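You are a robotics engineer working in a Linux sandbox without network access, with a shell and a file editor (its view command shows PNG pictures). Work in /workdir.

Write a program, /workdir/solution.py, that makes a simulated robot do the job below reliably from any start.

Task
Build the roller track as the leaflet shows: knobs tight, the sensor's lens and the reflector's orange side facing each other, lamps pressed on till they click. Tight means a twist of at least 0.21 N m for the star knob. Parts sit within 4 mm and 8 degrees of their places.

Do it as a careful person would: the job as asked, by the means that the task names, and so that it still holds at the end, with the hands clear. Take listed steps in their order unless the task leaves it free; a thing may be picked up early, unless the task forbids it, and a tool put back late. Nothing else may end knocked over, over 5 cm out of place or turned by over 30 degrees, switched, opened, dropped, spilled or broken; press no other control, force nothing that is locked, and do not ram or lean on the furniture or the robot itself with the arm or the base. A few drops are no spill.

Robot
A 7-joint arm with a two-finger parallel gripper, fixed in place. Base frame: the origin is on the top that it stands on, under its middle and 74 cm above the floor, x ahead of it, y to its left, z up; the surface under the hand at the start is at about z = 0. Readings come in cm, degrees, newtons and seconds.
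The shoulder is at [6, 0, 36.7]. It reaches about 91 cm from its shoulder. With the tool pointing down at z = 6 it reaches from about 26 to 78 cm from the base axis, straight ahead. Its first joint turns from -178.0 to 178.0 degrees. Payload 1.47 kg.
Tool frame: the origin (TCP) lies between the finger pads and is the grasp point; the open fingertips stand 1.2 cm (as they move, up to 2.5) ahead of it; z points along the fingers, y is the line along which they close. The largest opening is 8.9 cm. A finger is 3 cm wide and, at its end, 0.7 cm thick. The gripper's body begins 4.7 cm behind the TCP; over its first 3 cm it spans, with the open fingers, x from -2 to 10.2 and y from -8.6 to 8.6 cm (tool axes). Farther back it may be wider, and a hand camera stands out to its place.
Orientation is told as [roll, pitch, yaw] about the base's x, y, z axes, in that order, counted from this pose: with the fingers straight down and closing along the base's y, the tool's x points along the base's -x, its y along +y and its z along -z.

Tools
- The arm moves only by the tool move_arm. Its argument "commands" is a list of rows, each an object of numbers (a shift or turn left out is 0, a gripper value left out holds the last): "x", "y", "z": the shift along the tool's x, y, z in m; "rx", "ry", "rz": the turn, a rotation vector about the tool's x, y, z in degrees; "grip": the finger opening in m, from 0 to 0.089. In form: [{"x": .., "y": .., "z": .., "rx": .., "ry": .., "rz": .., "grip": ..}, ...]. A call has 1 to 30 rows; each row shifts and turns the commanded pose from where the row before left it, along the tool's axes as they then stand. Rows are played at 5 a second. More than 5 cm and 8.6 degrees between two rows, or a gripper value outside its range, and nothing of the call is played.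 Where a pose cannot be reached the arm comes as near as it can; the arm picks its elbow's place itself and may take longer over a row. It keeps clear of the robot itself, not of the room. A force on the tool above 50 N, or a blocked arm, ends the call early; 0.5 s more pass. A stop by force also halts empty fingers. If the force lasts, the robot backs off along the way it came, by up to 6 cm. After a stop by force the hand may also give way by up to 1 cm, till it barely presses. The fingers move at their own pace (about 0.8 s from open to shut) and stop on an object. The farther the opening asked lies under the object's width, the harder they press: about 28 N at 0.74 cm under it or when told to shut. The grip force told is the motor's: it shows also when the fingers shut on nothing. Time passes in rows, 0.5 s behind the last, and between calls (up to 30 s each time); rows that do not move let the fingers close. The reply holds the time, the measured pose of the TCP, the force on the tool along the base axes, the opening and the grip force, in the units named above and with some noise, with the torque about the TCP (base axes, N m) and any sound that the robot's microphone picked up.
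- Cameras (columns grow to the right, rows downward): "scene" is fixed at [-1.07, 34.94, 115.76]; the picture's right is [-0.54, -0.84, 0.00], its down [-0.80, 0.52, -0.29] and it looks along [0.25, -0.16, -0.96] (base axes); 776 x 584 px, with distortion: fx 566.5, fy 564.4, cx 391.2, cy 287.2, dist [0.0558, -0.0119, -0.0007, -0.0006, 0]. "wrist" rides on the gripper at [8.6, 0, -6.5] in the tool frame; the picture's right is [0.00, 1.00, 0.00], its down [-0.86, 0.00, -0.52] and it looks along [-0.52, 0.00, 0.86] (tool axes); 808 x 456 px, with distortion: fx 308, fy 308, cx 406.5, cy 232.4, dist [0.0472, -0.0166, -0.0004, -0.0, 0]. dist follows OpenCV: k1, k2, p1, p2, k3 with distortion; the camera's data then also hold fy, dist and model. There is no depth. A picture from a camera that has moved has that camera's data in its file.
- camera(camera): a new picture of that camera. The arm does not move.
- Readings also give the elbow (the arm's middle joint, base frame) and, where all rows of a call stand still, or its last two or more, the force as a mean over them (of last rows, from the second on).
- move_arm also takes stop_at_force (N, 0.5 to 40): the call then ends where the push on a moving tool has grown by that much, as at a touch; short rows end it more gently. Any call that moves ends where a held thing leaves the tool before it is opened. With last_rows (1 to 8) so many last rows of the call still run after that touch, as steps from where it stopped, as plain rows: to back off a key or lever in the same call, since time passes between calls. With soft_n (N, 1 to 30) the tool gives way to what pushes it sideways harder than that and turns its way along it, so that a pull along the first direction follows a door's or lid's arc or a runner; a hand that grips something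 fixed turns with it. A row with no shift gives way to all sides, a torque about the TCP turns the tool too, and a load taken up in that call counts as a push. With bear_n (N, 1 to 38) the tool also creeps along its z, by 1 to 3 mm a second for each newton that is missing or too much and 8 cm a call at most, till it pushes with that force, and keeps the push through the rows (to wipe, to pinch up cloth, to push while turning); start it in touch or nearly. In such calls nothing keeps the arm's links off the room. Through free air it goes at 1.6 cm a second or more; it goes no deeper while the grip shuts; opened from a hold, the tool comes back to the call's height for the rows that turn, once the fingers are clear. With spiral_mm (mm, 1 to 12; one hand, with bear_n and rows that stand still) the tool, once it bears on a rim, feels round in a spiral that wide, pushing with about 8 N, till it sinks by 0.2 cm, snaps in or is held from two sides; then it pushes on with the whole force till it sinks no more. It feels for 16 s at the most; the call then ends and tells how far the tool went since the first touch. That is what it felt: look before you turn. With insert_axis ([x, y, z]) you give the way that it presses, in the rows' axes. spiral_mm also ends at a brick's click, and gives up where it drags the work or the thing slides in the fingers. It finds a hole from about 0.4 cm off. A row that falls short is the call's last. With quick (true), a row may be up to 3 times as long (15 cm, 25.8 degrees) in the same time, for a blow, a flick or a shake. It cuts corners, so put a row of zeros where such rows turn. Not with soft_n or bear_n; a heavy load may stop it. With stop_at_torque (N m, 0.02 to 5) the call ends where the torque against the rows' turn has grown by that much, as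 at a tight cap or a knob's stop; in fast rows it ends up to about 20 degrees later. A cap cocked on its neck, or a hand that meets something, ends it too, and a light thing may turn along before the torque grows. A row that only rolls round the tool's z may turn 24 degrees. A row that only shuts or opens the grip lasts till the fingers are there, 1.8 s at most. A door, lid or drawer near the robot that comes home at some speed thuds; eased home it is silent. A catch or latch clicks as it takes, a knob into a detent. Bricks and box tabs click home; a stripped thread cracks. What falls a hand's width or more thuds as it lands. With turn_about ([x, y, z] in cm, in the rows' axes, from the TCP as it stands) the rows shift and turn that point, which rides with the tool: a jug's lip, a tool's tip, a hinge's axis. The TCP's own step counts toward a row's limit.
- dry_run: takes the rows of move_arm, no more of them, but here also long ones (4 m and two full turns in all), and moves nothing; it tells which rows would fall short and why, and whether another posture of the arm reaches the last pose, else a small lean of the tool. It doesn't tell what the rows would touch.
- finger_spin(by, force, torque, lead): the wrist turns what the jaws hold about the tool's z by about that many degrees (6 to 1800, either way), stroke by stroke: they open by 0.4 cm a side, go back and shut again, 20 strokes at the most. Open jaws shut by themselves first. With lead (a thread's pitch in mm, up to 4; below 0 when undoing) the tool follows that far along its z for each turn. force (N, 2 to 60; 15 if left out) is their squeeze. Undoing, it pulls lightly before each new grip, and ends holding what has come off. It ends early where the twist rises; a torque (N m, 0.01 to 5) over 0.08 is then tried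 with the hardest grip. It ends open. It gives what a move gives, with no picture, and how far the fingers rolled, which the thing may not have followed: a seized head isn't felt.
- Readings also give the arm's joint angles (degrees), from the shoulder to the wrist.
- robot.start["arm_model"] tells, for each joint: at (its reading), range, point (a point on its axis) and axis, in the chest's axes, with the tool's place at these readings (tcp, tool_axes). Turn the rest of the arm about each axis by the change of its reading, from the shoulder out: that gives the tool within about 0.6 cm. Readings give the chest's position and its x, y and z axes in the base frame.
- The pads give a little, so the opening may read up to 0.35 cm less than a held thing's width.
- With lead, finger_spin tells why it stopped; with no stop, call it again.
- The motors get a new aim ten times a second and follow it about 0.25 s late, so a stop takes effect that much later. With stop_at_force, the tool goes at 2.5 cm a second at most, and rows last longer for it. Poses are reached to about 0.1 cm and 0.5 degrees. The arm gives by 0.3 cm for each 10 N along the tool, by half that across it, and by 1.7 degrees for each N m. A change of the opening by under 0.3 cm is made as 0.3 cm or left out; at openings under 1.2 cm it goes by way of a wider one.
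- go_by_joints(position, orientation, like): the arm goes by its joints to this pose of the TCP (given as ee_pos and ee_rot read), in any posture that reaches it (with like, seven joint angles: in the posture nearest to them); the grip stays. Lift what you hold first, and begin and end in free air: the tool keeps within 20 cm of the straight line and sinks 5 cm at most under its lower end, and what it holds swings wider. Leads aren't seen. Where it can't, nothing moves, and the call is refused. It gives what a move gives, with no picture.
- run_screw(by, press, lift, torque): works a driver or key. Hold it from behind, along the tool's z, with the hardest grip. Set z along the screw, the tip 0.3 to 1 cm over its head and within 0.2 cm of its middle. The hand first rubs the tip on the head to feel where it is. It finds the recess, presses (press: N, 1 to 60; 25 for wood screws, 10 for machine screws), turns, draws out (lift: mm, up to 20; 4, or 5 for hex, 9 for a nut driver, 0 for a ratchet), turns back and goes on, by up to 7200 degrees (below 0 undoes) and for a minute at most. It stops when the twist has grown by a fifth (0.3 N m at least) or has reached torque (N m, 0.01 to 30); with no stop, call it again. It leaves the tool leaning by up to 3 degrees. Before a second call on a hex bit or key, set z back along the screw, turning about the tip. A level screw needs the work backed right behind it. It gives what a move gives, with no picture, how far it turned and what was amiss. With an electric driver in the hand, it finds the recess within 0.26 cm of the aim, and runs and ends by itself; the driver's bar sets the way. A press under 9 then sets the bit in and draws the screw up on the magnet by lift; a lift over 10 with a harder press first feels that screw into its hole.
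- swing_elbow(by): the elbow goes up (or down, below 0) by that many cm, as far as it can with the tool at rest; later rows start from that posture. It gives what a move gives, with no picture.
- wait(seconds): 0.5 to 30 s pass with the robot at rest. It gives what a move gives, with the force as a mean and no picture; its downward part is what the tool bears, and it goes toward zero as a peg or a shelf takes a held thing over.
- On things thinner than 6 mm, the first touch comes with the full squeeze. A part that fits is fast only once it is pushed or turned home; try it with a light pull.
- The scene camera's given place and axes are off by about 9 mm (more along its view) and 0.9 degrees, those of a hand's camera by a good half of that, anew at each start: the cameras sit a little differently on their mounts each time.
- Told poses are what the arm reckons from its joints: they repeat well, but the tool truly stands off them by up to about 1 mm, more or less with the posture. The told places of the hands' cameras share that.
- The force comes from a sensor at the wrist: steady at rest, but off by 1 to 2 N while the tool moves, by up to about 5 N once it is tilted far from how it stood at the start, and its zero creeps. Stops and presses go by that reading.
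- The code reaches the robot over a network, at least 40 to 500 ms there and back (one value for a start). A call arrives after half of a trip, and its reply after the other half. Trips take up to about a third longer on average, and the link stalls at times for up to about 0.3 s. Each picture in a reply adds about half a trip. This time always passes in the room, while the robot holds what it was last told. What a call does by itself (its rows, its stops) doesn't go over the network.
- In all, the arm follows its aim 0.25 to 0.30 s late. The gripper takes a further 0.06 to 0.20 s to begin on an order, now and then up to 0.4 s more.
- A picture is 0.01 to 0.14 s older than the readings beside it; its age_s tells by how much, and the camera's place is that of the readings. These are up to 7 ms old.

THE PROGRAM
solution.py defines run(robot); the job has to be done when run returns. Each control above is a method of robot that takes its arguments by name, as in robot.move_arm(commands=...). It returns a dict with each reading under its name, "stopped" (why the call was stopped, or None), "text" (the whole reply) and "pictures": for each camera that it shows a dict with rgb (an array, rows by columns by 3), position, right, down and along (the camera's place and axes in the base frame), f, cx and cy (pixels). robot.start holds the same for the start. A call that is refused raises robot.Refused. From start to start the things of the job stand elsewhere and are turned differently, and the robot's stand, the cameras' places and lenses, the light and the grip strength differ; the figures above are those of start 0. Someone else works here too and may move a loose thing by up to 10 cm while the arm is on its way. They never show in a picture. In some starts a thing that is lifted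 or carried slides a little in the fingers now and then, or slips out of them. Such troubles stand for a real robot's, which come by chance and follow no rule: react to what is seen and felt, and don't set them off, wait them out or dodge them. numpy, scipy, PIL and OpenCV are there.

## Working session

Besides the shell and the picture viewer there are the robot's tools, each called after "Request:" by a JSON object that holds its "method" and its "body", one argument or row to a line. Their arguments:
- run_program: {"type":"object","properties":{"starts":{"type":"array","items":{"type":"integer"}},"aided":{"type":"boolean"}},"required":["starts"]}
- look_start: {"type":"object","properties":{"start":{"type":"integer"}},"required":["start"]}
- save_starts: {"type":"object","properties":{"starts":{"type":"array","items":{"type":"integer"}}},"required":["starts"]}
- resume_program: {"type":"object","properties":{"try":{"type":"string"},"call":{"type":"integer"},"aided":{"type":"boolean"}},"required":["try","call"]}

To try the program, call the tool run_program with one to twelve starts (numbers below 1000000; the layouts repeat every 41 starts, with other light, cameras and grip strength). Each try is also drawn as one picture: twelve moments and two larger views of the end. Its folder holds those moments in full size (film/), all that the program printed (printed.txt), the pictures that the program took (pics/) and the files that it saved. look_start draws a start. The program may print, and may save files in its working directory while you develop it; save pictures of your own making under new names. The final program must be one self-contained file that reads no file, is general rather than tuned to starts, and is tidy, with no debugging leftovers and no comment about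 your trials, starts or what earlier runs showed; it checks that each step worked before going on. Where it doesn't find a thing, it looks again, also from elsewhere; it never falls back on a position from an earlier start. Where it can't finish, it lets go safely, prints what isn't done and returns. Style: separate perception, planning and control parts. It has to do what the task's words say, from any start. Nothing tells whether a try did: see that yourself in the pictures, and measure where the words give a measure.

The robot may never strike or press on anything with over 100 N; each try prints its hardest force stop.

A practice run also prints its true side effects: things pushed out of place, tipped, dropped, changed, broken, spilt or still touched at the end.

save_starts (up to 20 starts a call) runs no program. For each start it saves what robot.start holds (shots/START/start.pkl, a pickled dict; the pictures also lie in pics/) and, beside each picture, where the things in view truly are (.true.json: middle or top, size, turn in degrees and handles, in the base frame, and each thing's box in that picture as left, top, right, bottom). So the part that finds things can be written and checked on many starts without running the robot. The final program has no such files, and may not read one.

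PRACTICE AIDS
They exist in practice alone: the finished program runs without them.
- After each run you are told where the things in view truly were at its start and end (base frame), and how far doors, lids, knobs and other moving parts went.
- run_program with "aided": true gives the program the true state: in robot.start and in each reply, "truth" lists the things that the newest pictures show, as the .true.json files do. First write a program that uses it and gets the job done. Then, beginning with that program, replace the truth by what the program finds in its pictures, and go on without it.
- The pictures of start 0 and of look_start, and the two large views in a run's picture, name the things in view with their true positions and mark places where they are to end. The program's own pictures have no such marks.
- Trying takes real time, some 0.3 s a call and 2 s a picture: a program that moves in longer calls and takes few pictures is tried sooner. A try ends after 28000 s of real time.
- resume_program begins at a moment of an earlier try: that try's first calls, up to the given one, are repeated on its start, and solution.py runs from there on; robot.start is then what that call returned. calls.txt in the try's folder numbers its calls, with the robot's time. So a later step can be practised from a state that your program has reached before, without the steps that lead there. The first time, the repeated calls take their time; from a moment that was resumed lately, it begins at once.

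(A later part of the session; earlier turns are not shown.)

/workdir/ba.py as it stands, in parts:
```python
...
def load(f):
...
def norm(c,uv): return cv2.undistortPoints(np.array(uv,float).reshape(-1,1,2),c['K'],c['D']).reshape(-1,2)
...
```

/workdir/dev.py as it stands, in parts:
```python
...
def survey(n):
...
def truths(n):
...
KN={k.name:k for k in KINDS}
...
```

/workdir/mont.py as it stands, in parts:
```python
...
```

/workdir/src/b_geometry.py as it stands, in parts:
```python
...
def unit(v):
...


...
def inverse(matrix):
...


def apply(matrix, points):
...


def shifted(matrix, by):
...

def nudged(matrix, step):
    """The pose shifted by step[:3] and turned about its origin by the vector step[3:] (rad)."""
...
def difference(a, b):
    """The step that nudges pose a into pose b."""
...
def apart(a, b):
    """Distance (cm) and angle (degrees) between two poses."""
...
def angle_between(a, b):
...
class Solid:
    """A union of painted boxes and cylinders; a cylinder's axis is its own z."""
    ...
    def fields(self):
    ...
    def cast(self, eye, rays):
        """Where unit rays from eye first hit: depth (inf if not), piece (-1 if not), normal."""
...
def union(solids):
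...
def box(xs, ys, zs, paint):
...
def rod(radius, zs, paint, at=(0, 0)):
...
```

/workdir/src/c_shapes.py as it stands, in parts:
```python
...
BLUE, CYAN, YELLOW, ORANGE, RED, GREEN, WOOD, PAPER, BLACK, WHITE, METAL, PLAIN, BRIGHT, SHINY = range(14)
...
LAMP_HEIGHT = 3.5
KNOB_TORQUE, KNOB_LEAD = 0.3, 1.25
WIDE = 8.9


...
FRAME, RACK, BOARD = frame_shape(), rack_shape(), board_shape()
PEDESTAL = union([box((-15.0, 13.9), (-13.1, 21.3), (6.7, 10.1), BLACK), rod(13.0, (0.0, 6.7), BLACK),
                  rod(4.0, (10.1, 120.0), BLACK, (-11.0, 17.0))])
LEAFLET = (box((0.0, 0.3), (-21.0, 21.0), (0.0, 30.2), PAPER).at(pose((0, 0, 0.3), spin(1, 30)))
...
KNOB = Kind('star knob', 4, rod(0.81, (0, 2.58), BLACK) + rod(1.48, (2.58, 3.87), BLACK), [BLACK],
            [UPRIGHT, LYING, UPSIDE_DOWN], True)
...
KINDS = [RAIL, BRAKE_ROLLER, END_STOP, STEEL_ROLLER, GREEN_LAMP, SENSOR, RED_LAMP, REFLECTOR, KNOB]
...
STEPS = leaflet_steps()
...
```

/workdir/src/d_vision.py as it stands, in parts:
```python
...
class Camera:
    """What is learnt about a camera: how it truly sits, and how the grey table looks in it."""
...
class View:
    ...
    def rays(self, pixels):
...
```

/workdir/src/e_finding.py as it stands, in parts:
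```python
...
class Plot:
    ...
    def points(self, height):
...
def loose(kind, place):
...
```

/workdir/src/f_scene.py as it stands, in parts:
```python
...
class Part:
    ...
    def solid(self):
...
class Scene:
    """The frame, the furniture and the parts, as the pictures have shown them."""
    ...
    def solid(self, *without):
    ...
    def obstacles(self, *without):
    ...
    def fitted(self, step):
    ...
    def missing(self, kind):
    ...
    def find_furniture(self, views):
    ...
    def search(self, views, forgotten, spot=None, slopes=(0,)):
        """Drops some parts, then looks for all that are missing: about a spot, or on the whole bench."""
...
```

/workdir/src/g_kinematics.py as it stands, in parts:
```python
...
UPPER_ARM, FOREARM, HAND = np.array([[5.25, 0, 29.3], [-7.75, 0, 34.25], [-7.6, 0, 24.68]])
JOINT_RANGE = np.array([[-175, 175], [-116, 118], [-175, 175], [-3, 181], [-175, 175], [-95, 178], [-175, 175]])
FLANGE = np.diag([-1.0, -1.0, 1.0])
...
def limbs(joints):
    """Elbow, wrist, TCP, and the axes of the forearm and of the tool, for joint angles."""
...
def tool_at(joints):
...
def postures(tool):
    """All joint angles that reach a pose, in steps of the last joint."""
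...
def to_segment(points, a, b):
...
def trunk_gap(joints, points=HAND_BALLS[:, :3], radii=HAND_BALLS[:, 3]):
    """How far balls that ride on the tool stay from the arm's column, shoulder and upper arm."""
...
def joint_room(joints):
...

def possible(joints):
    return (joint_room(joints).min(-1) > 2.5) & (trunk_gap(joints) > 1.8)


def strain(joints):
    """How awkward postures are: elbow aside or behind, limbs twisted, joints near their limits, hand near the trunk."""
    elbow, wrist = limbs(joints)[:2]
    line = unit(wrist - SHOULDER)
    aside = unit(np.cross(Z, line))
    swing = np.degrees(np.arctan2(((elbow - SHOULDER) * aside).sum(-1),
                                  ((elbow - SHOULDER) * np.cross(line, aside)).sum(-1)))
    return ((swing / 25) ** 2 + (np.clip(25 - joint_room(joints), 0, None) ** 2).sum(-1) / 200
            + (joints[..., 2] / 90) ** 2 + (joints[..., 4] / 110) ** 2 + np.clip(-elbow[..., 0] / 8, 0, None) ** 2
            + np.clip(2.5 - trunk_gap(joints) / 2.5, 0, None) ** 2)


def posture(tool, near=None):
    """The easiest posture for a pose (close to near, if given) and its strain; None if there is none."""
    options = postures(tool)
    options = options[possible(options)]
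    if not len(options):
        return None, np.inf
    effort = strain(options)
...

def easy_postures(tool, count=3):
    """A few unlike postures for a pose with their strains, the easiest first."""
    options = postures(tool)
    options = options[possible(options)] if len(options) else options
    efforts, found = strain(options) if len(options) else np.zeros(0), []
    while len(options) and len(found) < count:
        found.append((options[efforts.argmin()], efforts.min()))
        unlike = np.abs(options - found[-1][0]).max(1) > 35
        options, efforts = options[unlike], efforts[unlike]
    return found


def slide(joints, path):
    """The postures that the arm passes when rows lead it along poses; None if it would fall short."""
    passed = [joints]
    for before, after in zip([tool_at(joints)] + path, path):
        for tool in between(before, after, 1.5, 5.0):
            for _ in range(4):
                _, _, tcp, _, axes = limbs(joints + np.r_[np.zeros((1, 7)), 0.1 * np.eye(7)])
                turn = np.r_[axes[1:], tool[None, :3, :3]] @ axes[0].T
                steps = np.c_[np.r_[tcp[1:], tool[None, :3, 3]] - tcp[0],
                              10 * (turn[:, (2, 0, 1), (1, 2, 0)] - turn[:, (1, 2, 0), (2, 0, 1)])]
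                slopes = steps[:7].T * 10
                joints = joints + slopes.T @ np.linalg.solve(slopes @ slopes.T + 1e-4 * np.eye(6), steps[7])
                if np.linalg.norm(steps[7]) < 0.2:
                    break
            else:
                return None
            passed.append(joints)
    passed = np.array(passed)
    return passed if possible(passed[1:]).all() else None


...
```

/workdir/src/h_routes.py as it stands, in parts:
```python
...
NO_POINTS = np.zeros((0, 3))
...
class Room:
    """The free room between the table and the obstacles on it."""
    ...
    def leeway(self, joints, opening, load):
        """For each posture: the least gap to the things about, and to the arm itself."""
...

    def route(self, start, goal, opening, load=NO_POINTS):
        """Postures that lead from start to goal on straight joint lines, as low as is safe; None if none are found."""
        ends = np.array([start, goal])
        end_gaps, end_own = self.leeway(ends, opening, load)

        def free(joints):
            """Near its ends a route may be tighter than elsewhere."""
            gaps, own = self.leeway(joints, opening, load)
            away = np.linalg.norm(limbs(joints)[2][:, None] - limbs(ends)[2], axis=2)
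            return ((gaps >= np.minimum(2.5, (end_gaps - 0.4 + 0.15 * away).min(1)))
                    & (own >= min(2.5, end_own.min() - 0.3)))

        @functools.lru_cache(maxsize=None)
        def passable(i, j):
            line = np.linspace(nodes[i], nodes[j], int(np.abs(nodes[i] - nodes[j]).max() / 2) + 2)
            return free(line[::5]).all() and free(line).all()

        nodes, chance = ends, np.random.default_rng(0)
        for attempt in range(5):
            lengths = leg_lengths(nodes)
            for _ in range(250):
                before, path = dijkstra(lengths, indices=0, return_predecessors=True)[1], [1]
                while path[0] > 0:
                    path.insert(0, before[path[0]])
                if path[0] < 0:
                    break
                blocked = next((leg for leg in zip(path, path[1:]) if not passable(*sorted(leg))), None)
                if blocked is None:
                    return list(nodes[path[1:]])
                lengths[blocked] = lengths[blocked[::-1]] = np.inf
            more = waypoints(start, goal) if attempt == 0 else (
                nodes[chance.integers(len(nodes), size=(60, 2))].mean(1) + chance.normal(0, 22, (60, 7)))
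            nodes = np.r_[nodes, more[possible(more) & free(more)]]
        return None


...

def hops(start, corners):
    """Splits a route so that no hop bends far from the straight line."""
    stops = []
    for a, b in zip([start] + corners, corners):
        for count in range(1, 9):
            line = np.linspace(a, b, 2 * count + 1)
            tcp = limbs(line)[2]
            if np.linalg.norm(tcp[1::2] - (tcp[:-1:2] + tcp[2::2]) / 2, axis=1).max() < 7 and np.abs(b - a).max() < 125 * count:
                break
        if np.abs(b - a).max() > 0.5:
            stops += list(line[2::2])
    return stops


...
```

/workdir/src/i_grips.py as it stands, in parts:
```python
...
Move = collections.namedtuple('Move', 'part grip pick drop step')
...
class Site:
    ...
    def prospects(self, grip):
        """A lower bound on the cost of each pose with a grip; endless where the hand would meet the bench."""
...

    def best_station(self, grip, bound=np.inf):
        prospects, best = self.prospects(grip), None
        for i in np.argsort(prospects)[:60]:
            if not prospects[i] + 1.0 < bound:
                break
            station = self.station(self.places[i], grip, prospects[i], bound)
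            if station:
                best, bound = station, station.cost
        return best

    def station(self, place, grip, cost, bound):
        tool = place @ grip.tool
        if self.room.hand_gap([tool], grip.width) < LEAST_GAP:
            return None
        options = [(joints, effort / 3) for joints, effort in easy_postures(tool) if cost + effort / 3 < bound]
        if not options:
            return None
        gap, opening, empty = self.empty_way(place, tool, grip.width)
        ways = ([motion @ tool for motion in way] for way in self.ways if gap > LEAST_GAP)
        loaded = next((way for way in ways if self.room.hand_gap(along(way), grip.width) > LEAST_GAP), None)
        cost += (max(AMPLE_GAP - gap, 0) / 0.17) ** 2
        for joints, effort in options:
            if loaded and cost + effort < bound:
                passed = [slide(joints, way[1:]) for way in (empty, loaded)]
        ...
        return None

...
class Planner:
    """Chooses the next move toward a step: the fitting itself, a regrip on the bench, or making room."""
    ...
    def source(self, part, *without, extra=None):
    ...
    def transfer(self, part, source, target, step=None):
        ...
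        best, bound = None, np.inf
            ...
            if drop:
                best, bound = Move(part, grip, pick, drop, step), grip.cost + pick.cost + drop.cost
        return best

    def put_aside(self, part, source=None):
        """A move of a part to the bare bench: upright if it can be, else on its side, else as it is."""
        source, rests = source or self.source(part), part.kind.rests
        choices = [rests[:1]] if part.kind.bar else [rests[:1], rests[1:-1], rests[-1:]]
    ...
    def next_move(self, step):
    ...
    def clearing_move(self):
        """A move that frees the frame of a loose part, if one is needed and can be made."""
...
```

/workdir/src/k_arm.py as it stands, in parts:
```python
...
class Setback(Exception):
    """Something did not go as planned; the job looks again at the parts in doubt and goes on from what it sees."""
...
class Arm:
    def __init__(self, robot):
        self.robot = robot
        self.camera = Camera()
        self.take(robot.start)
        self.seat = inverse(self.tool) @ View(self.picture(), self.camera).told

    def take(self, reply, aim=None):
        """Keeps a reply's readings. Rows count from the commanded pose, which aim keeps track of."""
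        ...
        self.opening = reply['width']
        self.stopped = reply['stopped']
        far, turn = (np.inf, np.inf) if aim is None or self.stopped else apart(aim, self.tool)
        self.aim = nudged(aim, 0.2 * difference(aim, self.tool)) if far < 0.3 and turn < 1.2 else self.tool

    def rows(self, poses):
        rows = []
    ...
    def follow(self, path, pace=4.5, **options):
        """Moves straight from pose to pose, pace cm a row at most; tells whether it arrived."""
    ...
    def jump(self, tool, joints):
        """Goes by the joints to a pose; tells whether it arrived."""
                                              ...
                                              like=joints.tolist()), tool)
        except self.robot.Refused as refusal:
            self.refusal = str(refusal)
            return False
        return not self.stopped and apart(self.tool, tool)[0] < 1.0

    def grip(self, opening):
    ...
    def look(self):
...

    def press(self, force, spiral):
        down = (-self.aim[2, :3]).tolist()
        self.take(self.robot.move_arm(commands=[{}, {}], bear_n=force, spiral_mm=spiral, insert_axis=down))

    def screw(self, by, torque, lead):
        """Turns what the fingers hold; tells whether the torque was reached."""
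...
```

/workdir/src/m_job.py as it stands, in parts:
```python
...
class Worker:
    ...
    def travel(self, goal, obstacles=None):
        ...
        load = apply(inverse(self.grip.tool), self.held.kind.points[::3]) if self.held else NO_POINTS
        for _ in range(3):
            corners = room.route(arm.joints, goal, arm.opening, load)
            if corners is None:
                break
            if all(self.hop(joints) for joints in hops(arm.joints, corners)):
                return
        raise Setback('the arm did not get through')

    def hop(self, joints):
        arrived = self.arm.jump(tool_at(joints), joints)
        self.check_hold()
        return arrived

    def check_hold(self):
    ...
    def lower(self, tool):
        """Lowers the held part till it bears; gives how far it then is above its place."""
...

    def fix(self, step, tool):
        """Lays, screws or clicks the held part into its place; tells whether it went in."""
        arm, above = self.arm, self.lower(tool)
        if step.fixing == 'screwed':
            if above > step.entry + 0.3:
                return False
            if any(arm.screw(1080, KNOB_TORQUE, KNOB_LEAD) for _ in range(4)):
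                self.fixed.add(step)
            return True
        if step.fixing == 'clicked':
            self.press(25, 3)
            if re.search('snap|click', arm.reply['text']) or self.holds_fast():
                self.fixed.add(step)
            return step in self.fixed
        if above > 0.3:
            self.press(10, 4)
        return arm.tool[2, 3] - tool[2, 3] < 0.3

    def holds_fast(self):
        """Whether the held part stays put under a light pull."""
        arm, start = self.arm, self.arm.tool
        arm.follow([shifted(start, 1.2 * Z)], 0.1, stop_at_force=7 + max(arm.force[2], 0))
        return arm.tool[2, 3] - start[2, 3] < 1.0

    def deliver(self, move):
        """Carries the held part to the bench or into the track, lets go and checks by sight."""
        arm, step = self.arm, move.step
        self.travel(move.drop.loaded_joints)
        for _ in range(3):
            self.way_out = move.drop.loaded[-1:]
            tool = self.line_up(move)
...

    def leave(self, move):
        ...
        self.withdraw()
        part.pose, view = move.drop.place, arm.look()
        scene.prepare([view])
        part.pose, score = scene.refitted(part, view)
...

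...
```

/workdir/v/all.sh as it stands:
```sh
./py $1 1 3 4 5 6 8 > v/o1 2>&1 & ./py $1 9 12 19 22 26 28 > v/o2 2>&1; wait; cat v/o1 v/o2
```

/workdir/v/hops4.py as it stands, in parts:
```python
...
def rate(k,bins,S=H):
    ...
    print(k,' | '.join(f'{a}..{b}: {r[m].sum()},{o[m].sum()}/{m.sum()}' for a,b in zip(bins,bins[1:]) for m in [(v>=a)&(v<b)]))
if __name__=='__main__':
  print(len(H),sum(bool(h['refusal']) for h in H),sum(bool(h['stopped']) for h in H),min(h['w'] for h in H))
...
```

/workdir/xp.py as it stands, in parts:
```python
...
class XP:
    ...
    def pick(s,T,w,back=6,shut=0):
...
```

```bash
cd /workdir && python3 - <<'EOF'
def sub(f,a,b,n=1):
    s=open(f).read();assert s.count(a)>=1,(f,a);open(f,'w').write(s.replace(a,b) if n==0 else s.replace(a,b,n))
f='src/c_shapes.py'
sub(f,"""PEDESTAL = union([box((-15.0, 13.9), (-13.1, 21.3), (6.7, 10.1), BLACK), rod(13.0, (0.0, 6.7), BLACK),
                  rod(4.0, (10.1, 120.0), BLACK, (-11.0, 17.0))])""","""MAST = (-11.0, 17.0)
PEDESTAL = union([box((-15.0, 13.9), (-13.1, 21.3), (6.7, 10.1), BLACK), rod(13.0, (0.0, 6.7), BLACK),
                  rod(4.0, (10.1, 120.0), BLACK, MAST)])""")
sub(f,"KNOB_TORQUE, KNOB_LEAD = 0.3, 1.25\n","KNOB_TORQUE, KNOB_LEAD = 0.3, 1.25\nLAMP_PUSH = 32\n")
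f='src/g_kinematics.py'
sub(f,"[-3, 181]","[-3, 175]")
sub(f,"""def possible(joints):
    return (joint_room(joints).min(-1) > 2.5) & (trunk_gap(joints) > 1.8)
""","""def possible(joints):
    elbow, wrist = limbs(joints)[:2]
    from_mast = to_segment(np.array(MAST), elbow[..., :2], wrist[..., :2])
    return (joint_room(joints).min(-1) > 2.5) & (trunk_gap(joints) > 1.8) & (from_mast > 14.5)


def offsets(a, b):
    \"\"\"The small steps from TCPs and axes a to those of b; a radian counts as 20 cm.\"\"\"
    turn = b[1] @ np.swapaxes(a[1], -1, -2)
    return np.concatenate([b[0] - a[0], 10 * (turn[..., (2, 0, 1), (1, 2, 0)] - turn[..., (1, 2, 0), (2, 0, 1)])], -1)


def slopes_at(joints):
    \"\"\"How the tool moves for a degree of each joint.\"\"\"
    here, beside = (limbs(joints[..., None, :] + step)[2::2] for step in (0.0, 0.1 * np.eye(7)))
    return np.swapaxes(offsets(here, beside), -1, -2) * 10


def nimbleness(joints):
    \"\"\"How freely postures let the tool move in every way: about 0.3 as a rule, 0 where the arm is singular.\"\"\"
    return np.degrees(np.linalg.svd(slopes_at(joints), compute_uv=False)[..., -1]) / 20
""")
sub(f,"""                _, _, tcp, _, axes = limbs(joints + np.r_[np.zeros((1, 7)), 0.1 * np.eye(7)])
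                turn = np.r_[axes[1:], tool[None, :3, :3]] @ axes[0].T
                steps = np.c_[np.r_[tcp[1:], tool[None, :3, 3]] - tcp[0],
                              10 * (turn[:, (2, 0, 1), (1, 2, 0)] - turn[:, (1, 2, 0), (2, 0, 1)])]
                slopes = steps[:7].T * 10
                joints = joints + slopes.T @ np.linalg.solve(slopes @ slopes.T + 1e-4 * np.eye(6), steps[7])
                if np.linalg.norm(steps[7]) < 0.2:
""","""                slopes, miss = slopes_at(joints), offsets(limbs(joints)[2::2], (tool[:3, 3], tool[:3, :3]))
                joints = joints + slopes.T @ np.linalg.solve(slopes @ slopes.T + 1e-4 * np.eye(6), miss)
                if np.linalg.norm(miss) < 0.2:
""")
sub(f,"""def easy_postures(tool, count=3):
    \"\"\"A few unlike postures for a pose with their strains, the easiest first.\"\"\"
    options = postures(tool)
    options = options[possible(options)] if len(options) else options
    efforts, found = strain(options) if len(options) else np.zeros(0), []
    while len(options) and len(found) < count:
""","""def easy_postures(tool, near=None):
    \"\"\"A few unlike postures for a pose with their strains, the easiest first; a wrist twisted unlike near's counts.\"\"\"
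    options = postures(tool)
    options = options[possible(options)]
    efforts, found = strain(options) + (0 if near is None else ((options[:, 4] - near[4]) / 43) ** 2), []
    while len(options) and len(found) < 3:
""")
f='src/h_routes.py'
sub(f,"""    def route(self, start, goal, opening, load=NO_POINTS):
        \"\"\"Postures that lead from start to goal on straight joint lines, as low as is safe; None if none are found.\"\"\"
        ends = np.array([start, goal])
        end_gaps, end_own = self.leeway(ends, opening, load)

        def free(joints):
            \"\"\"Near its ends a route may be tighter than elsewhere.\"\"\"
            gaps, own = self.leeway(joints, opening, load)
            away = np.linalg.norm(limbs(joints)[2][:, None] - limbs(ends)[2], axis=2)
            return ((gaps >= np.minimum(2.5, (end_gaps - 0.4 + 0.15 * away).min(1)))
                    & (own >= min(2.5, end_own.min() - 0.3)))
""","""    def route(self, start, goal, opening, load=NO_POINTS, shunned=()):
        \"\"\"Postures that lead from start to goal on straight joint lines, as low as is safe; None if none are found.\"\"\"
        ends = np.array([start, goal])
        end_gaps, end_own = self.leeway(ends, opening, load)

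        def free(joints):
            \"\"\"Near its ends a route may be tighter than elsewhere. A laden arm keeps off singular postures.\"\"\"
            gaps, own = self.leeway(joints, opening, load)
            away = np.linalg.norm(limbs(joints)[2][:, None] - limbs(ends)[2], axis=2)
            turned_away = np.abs(joints[:, None] - ends).max(2)
            good = ((gaps >= np.minimum(2.5, (end_gaps - 0.4 + 0.15 * away).min(1)))
                    & (own >= np.minimum(3.5, (end_own - 0.4 + 0.02 * turned_away).min(1))))
            fine = possible(joints) & (nimbleness(joints) > 0.1 if len(load) else True)
            for other in shunned:
                fine &= np.abs(joints - other).max(1) > 15
            return good & (fine | (turned_away.min(1) < 15))
""")
sub(f,"nodes, chance = ends, np.random.default_rng(0)","nodes, chance = ends, np.random.default_rng(len(shunned))")
sub(f,"nodes = np.r_[nodes, more[possible(more) & free(more)]]","nodes = np.r_[nodes, more[possible(more) & free(more)]]")
sub(f,"""def hops(start, corners):
    \"\"\"Splits a route so that no hop bends far from the straight line.\"\"\"
    stops = []
    for a, b in zip([start] + corners, corners):
        for count in range(1, 9):
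            line = np.linspace(a, b, 2 * count + 1)
            tcp = limbs(line)[2]
            if np.linalg.norm(tcp[1::2] - (tcp[:-1:2] + tcp[2::2]) / 2, axis=1).max() < 7 and np.abs(b - a).max() < 125 * count:
                break
        if np.abs(b - a).max() > 0.5:
            stops += list(line[2::2])
    return stops
""","""def hops(start, goal, bend):
    \"\"\"Splits a joint line so that no hop bends off the straight way by more than bend cm, or twice as many degrees.\"\"\"
    first, middle, last = (tool_at(joints) for joints in (start, (start + goal) / 2, goal))
    far, turn = apart(middle, nudged(first, difference(first, last) / 2))
    if far < bend and turn < 2 * bend and np.abs(goal - start).max() < 150:
        return [goal]
    return hops(start, (start + goal) / 2, bend) + hops((start + goal) / 2, goal, bend)
""")
f='src/i_grips.py'
sub(f,"""    def best_station(self, grip, bound=np.inf):""","""    def best_station(self, grip, bound=np.inf, near=None):""")
sub(f,"station = self.station(self.places[i], grip, prospects[i], bound)","station = self.station(self.places[i], grip, prospects[i], bound, near)")
sub(f,"def station(self, place, grip, cost, bound):","def station(self, place, grip, cost, bound, near):")
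sub(f,"in easy_postures(tool) if","in easy_postures(tool, near) if")
sub(f,"""                best, bound = Move(part, grip, pick, drop, step), grip.cost + pick.cost + drop.cost
        return best
""","""                best, bound = Move(part, grip, pick, drop, step), grip.cost + pick.cost + drop.cost
        if best and abs(best.pick.loaded_joints[4] - best.drop.loaded_joints[4]) > 100:
            alike = source.best_station(best.grip, best.pick.cost + 3, best.drop.loaded_joints)
            best = best._replace(pick=alike or best.pick)
        return best
""")
f='src/k_arm.py'
sub(f,"""        self.camera = Camera()
        self.take(robot.start)""","""        self.camera = Camera()
        self.sounds = []
        self.take(robot.start)""")
sub(f,"""        self.stopped = reply['stopped']
""","""        self.stopped = reply['stopped']
        for heard in re.findall(r'heard:([^|\\n]*)', reply['text']):
            self.sounds += re.findall(r'[a-z]+', heard)
""")
sub(f,"""        except self.robot.Refused as refusal:
            self.refusal = str(refusal)
            return False
""","""        except self.robot.Refused:
            return False
""")
sub(f,"""    def press(self, force, spiral):
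        down = (-self.aim[2, :3]).tolist()
        self.take(self.robot.move_arm(commands=[{}, {}], bear_n=force, spiral_mm=spiral, insert_axis=down))
""","""    def feel(self, spiral):
        \"\"\"Bears down lightly and feels round for the way in.\"\"\"
        down = (-self.aim[2, :3]).tolist()
        self.take(self.robot.move_arm(commands=[{}, {}], bear_n=10, spiral_mm=spiral, insert_axis=down))

    def push(self, force):
        \"\"\"Pushes along the fingers with a force, giving way to the sides.\"\"\"
        self.take(self.robot.move_arm(commands=[{}] * 10, bear_n=force, soft_n=3))
""")
f='src/m_job.py'
sub(f,"""        for _ in range(3):
            corners = room.route(arm.joints, goal, arm.opening, load)
            if corners is None:
                break
            if all(self.hop(joints) for joints in hops(arm.joints, corners)):
                return
        raise Setback('the arm did not get through')

    def hop(self, joints):
        arrived = self.arm.jump(tool_at(joints), joints)
        self.check_hold()
        return arrived
""","""        shunned = []
        for attempt in range(5):
            corners = room.route(arm.joints, goal, arm.opening, load, shunned)
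            if corners is None:
                break
            bend = (2.5 if self.held else 6.0) / (1 + attempt)
            stops = [stop for a, b in zip([arm.joints] + corners, corners) for stop in hops(a, b, bend)]
            missed = next((stop for stop in stops if not self.hop(stop, room, load)), None)
            if missed is None:
                return
            shunned.append((arm.joints + missed) / 2)
        raise Setback('the arm did not get through')

    def hop(self, joints, room, load):
        \"\"\"Goes to a posture by the joints, else by rows if these stay in free room; tells whether it arrived.\"\"\"
        arm, tool = self.arm, tool_at(joints)
        arrived = arm.jump(tool, joints)
        self.check_hold()
        passed = None if arrived else slide(arm.joints, [tool])
        if passed is not None and np.abs(passed[-1] - joints).max() < 45 and room.leeway(passed, arm.opening, load)[0].min() > 1:
            arrived = arm.follow([tool], 2.0, stop_at_force=15)
            self.check_hold()
        return arrived
""")
s=open(f).read()
a=s.index("    def press(self, force, spiral):");b=s.index("    def deliver(self, move):")
s=s[:a]+'''    def fix(self, step, tool):
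        """Lays, screws or clicks the held part into its place; tells whether it went in."""
        arm, above = self.arm, self.lower(tool)
        if step.fixing == 'screwed':
            if above > step.entry + 0.3:
                return False
            if any(arm.screw(1080, KNOB_TORQUE, KNOB_LEAD) for _ in range(4)):
                self.fixed.add(step)
            return True
        if above > 0.33:
            arm.feel(3 if step.fixing == 'clicked' else 4)
            self.check_hold()
        seated = arm.tool[2, 3] - tool[2, 3] < 0.33
        return self.click(step) if seated and step.fixing == 'clicked' else seated

    def click(self, step):
        """Presses the held lamp home and listens for it. One that stays silent is eased off and pressed again."""
        arm = self.arm
        for _ in range(2):
            arm.push(LAMP_PUSH)
            arm.push(2)
            self.check_hold()
            if arm.sounds[-1:] == ['snap']:
                arm.sounds.clear()
                self.fixed.add(step)
                return True
            arm.follow([shifted(arm.aim, 0.45 * Z)], 0.15)
        return False

'''+s[b:]
open(f,'w').write(s)
EOF
cat > v/t.py <<'EOF'
exec(open('v/hops8.py').read().split("S=[h for h")[0])
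for h in H: h['sig']=100*float(nimbleness(np.linspace(h['a'],h['b'],41)).min());h['n']=len(hops(h['a'],h['b'],2.5))
S=[h for h in H if h['glin']<20];rate('sig',[0,1,2,3,4,5,6,8,10,12,15,20,100],S)
rate('n',[1,2,3,4,5,9,30],[h for h in H if h['sig']>10])
EOF
./py v/t.py
```

```text
sig 0..1: 12,0/12 | 1..2: 4,1/8 | 2..3: 10,0/11 | 3..4: 7,0/8 | 4..5: 3,0/5 | 5..6: 1,0/3 | 6..8: 2,0/15 | 8..10: 3,0/12 | 10..12: 5,0/22 | 12..15: 0,1/27 | 15..20: 2,0/39 | 20..100: 2,1/297
n 1..2: 1,0/167 | 2..3: 10,2/209 | 3..4: 3,1/18 | 4..5: 35,0/72 | 5..9: 0,0/0 | 9..30: 0,0/0
```

```bash
cd /workdir && python3 - <<'EOF'
def sub(f,a,b,n=1):
    s=open(f).read();assert s.count(a)>=1,(f,a);open(f,'w').write(s.replace(a,b) if n==0 else s.replace(a,b,n))
f='src/k_arm.py'
sub(f,"        self.sounds = []\n","        self.latched = False\n")
sub(f,"""        for heard in re.findall(r'heard:([^|\\n]*)', reply['text']):
            self.sounds += re.findall(r'[a-z]+', heard)
""","""        for sound in re.findall('snap|click|pop', ' '.join(re.findall(r'heard:.*', reply['text']))):
            self.latched = sound != 'pop'
""")
f='src/m_job.py'
sub(f,"""            if arm.sounds[-1:] == ['snap']:
                arm.sounds.clear()
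""","""            if arm.latched:
""")
sub(f,"""        arm, above = self.arm, self.lower(tool)
        if step.fixing == 'screwed':""","""        arm = self.arm
        arm.latched, above = False, self.lower(tool)
        if step.fixing == 'screwed':""")
sub(f,"""        part.pose, view = move.drop.place, arm.look()
""","""        if step and step.fixing == 'clicked' and not arm.latched:
            self.fixed.discard(step)
        part.pose, view = move.drop.place, arm.look()
""")
sub(f,"arm.latched, above = False, self.lower(tool)","arm.latched = False\n        above = self.lower(tool)")
EOF
cat > v/det.py <<'EOF'
from dev import *
def detect(n):
    F,views=survey(n);t=time.time();sc=Scene(F);sc.find_furniture(views);sc.search(views,[]);tr=truths(n)
    for kind in KINDS:
        res=[]
        for p in sc.loose(kind):
            d=min((p.middle()-x['centre'] for x in tr if kind.name.split()[-1] in x['name']),key=np.linalg.norm,default=np.ones(3)*9)
            res.append(f'{p.score:.2f}'+(f'({np.linalg.norm(d):.1f})' if np.linalg.norm(d)<2 else '(?)'))
        print('|',kind.name[:6],'**' if sc.missing(kind) else '',' '.join(res).replace('0.','.'),end=' ')
    print(n,f'{time.time()-t:.0f}s',flush=True);return sc
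if __name__=='__main__':
    for n in map(int,sys.argv[1:]): savescene(detect(n),n)
EOF
cat >> dev.py <<'EOF'
def savescene(sc,n):
    pickle.dump(dict(frame=sc.frame,furniture=sc.furniture.fields(),backdrop=sc.backdrop.fields(),rack=sc.rack,held=None,grip=None,parts=[(p.kind.name,p.pose,p.score,p.step and STEPS.index(p.step)) for p in sc.parts]),open(f'/workdir/v/scene{n}.pkl','wb'))
def loadscene(n):
    d=pickle.load(open(f'/workdir/v/scene{n}.pkl','rb'));sc=Scene(d['frame']);sc.furniture=Solid(*d['furniture']);sc.backdrop=Solid(*d['backdrop']);sc.rack=d['rack']
    for a,P,s,st in d['parts']:
        p=Part(KN[a],P,s);p.step=None if st is None else STEPS[st];p.front_known=True;sc.parts.append(p)
    return sc
PAL={BLUE:(200,80,20),CYAN:(220,170,40),YELLOW:(20,190,230),ORANGE:(20,120,240),RED:(30,30,210),GREEN:(50,160,40),WOOD:(100,160,210),PAPER:(230,240,245),BLACK:(50,50,50),WHITE:(250,250,250),METAL:(170,170,170),PLAIN:(120,120,120)}
def render(solid,eye,at,size=(500,400),f=700):
    eye,at=np.array(eye,float),np.array(at,float);z=unit(at-eye);x=unit(np.cross(z,Z+1e-3*X));y=np.cross(z,x)
    u,v=np.meshgrid(np.arange(size[0])-size[0]/2,np.arange(size[1])-size[1]/2);rays=unit(u[...,None]*x+v[...,None]*y+f*z).reshape(-1,3)
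    im=np.zeros((len(rays),3))
    for i in range(0,len(rays),20000):
        d,p,n=solid.cast(eye,rays[i:i+20000]);c=np.array([PAL[k] for k in solid.paint])[p]*(.65+.35*(n@unit(np.array([.3,.5,.8]))))[:,None];c[p<0]=(200,205,200);im[i:i+20000]=c
    return im.reshape(size[1],size[0],3).astype(np.uint8)
EOF
cat > v/plan.py <<'EOF'
from dev import *
def lean(T): return int(round(angle_between(T[:3,2],-Z)))
def cost(m): return m.grip.cost+m.pick.cost+m.drop.cost
def show(m,t):
    if not isinstance(m,Move): return f'SHOVE({m.part.kind.name[:4]} {t:.0f}s)'
    return f"{m.part.kind.name[:4]}{'>'+m.step.name[-1] if m.step else '_park'}[{lean(m.pick.tool)},{lean(m.drop.tool)} c{cost(m):.0f}{' side' if len(m.pick.loaded)>2 else ''}{' flip' if abs(m.pick.loaded_joints[4]-m.drop.loaded_joints[4])>110 else ''}{'' if t<6 else ' %.0fs'%t}]"
if __name__=='__main__':
  for n in sys.argv[1:]:
    sc=loadscene(n);pl=Planner(sc);t0=time.time();out=[];q=np.array([92.6,-41.9,-60.5,118.0,-35.7,86.4,-137.9]);moves=0
    def do(m,t):
        global q,moves
        s=show(m,time.time()-t);moves+=1
        if not isinstance(m,Move): out.append(s);m.part.pose=m.place;m.part.clear=False;return
        if Room(sc.obstacles()).route(q,m.pick.empty_joints,m.pick.opening) is None: s+='!NOROUTE1'
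        if Room(sc.obstacles(m.part)).route(m.pick.loaded_joints,m.drop.loaded_joints,m.grip.width,apply(inverse(m.grip.tool),m.part.kind.points[::3])) is None: s+='!NOROUTE2'
        q=m.drop.empty_joints;m.part.pose=m.drop.place;m.part.step=m.step;m.part.clear=True
        if (not m.step and m.part.kind is not KNOB) or cost(m)>(7 if m.step else 12) or '!' in s or 'side' in s or 's]' in s or 'flip' in s: out.append(s)
    for st in STEPS:
        for k in range(7):
            t=time.time();m=pl.clearing_move() or pl.next_move(st)
            if not m: savescene(sc,f'{n}_{STEPS.index(st)}');out.append(f'**NONE {st.name} {STEPS.index(st)} {time.time()-t:.0f}s');break
            if k==1 and st.kind is not KNOB: savescene(sc,f'{n}_{STEPS.index(st)}')
            do(m,t)
            if sc.fitted(st): break
        else: out.append(f'**LOOP {st.name}')
    print(n,' '.join(out),f'{moves} moves {time.time()-t0:.0f}s',flush=True)
EOF
bash v/all.sh v/det.py; bash v/all.sh v/plan.py
```

```text
| guide   .91(.1) .82(.1) | brake   .69(.1) .90(.1) | end st  .72(.4) | steel   .88(.1) .83(.1) .79(.1) .84(.2) .84(.1) .85(.2) | green   .82(?) | sensor  .84(.0) | red la  .63(?) | reflec  .83(.1) | star k  .89(.2) .87(.1) .80(?) .77(.1) 1 18s
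| guide   .82(.1) .83(.1) | brake   .65(.0) .79(.1) | end st  .56(.2) | steel   .80(.0) .73(.0) .73(.1) .79(.1) .75(.1) .79(.2) | green   .89(?) | sensor  .85(.1) | red la  .79(?) | reflec  .68(.1) | star k  .87(.2) .83(.1) .78(.1) .85(?) 3 28s
| guide   .87(.1) .84(.1) | brake   .71(.1) .86(.1) | end st  .63(.1) | steel   .78(.1) .79(.1) .76(.1) .75(.1) .85(.1) .83(.1) | green   .60(?) | sensor  .79(.0) | red la  .88(?) | reflec  .62(.1) | star k  .93(.1) .87(.1) .72(?) .83(.1) 4 17s
| guide   .82(.0) .87(.1) | brake   .72(.2) .70(.2) | end st  .64(.2) | steel   .74(.1) .74(.2) .73(.2) .70(.2) .83(.1) .76(.1) | green   .80(?) | sensor  .82(.0) | red la  .73(?) | reflec  .70(.2) | star k  .77(?) .83(.2) .82(.2) .78(.1) 5 24s
| guide   .85(.0) .79(.1) | brake   .73(.2) .88(.1) | end st  .60(.2) | steel   .80(.1) .74(.2) .72(.2) .71(.2) .78(.2) .66(.4) | green   .87(?) | sensor  .89(.3) | red la  .75(?) | reflec  .79(.2) | star k  .76(?) .79(.2) .88(.2) .83(.1) 6 16s
| guide   .81(.1) .89(.1) | brake   .69(.0) .67(.0) | end st  .65(.0) | steel   .78(.0) .81(.0) .76(.1) .77(.0) .82(.1) .84(.1) | green   .91(?) | sensor  .78(.0) | red la  .84(?) | reflec  .76(.0) | star k  .87(.2) .79(.1) .90(.1) .88(?) 8 16s
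| guide   .80(.1) .78(.1) | brake   .69(.1) .80(.1) | end st  .67(.2) | steel   .76(.2) .73(.1) .70(.1) .73(.1) .84(.2) .78(.1) | green   .81(?) | sensor  .76(.1) | red la  .73(?) | reflec  .27(?) | star k  .86(.1) .84(?) .85(.1) .82(.1) 9 33s
| guide   .90(.1) .82(.1) | brake   .70(.1) .65(.0) | end st  .75(.1) | steel   .79(.0) .70(.1) .72(.1) .74(.1) .80(.1) .80(.2) | green   .55(?) | sensor  .70(.1) | red la  .88(?) | reflec  .63(.1) | star k  .79(.1) .87(.1) .85(?) .85(.1) 12 17s
| guide   .76(.1) .81(.1) | brake   .75(.1) .41(.2) | end st  .59(.1) | steel   .83(.1) .70(.2) .68(.1) .70(.1) .73(.1) .85(.1) | green   .80(?) | sensor  .74(.2) | red la  .87(?) | reflec  .77(.1) | star k  .83(.1) .69(.1) .78(?) .65(.1) 19 34s
| guide   .83(.1) .81(.1) | brake   .68(.1) .68(.0) | end st  .50(.2) | steel   .68(.1) .78(.1) .75(.1) .63(.0) .76(.1) .78(.1) | green   .83(?) | sensor  .54(?) | red la  .57(?) | reflec  .72(.0) | star k  .69(.2) .79(.1) .83(.0) .73(.2) 22 29s
| guide   .86(.1) .79(.1) | brake   .68(.0) .80(.1) | end st  .65(.2) | steel   .77(.0) .70(.1) .77(.1) .77(.1) .84(.1) .55(.6) | green   .63(?) | sensor  .64(.1) | red la  .80(?) | reflec  .70(?) | star k  .80(.1) .73(.0) .84(.0) .85(.2) 26 33s
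| guide   .78(.1) .85(.1) | brake   .62(.2) .83(.1) | end st  .49(.2) | steel   .76(.1) .68(.1) .78(.1) .68(.2) .71(.1) .68(.1) | green   .90(?) | sensor  .72(.2) | red la  .77(?) | reflec  .67(.1) | star k  .75(.1) .81(?) .79(.1) .79(.2) 28 18s
Still running in the background as job /tmp/bash_jobs.1000/299d696254cf (pid 5508).
```

```bash
cd /workdir; cat /tmp/bash_jobs.1000/299d696254cf/rc 2>/dev/null; ps aux | grep -E "plan.py|python" | head; echo; tail -n 60 v/o1; echo; tail -n 60 v/o2; wc -l src/*.py
```

```text
agent     5520  0.0  0.1   5260  4152 ?        S    02:08   0:00 bash v/all.sh v/plan.py
agent     5542  0.0  0.0   4324  2700 ?        S    02:15   0:00 grep -E plan.py|python

1 red _park[0,0 c1] brak>7[2,0 c2 side] guid>l[0,0 c6 flip] star_park[50,40 c11 flip]!NOROUTE1!NOROUTE2 sens_park[41,50 c15 flip] 27 moves 36s
3 star_park[50,40 c12] gree_park[50,40 c10] 25 moves 15s

9 stee_park[10,0 c1 side] star_park[31,60 c13] refl>r[56,30 c11] 24 moves 15s
12 guid_park[0,0 c1 side 7s] stee_park[0,0 c1] stee>5[12,12 c10] guid>l[0,0 c2 15s] star_park[30,60 c12 70s] star_park[40,50 c12 flip] 28 moves 110s
19 stee_park[10,0 c1 34s] stee_park[0,0 c1] end _park[0,0 c0] brak>8[0,0 c5 flip] star_park[40,50 c12 flip] sens_park[41,50 c12] 27 moves 58s
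22 red _park[0,0 c1] star_park[31,60 c14]!NOROUTE1!NOROUTE2 27 moves 29s
26 guid_park[0,0 c8 side 6s] star_park[36,20 c14] guid>l[12,12 c10 side flip] star_park[40,50 c12 flip] 27 moves 28s
28 sens_park[10,10 c7 side flip 13s] star_park[36,60 c17] sens_park[40,50 c14 flip] 26 moves 30s
    17 src/a_head.py
   248 src/b_geometry.py
   207 src/c_shapes.py
   296 src/d_vision.py
   283 src/e_finding.py
   160 src/f_scene.py
   163 src/g_kinematics.py
   151 src/h_routes.py
   263 src/i_grips.py
    93 src/k_arm.py
   373 src/m_job.py
  2254 total
```

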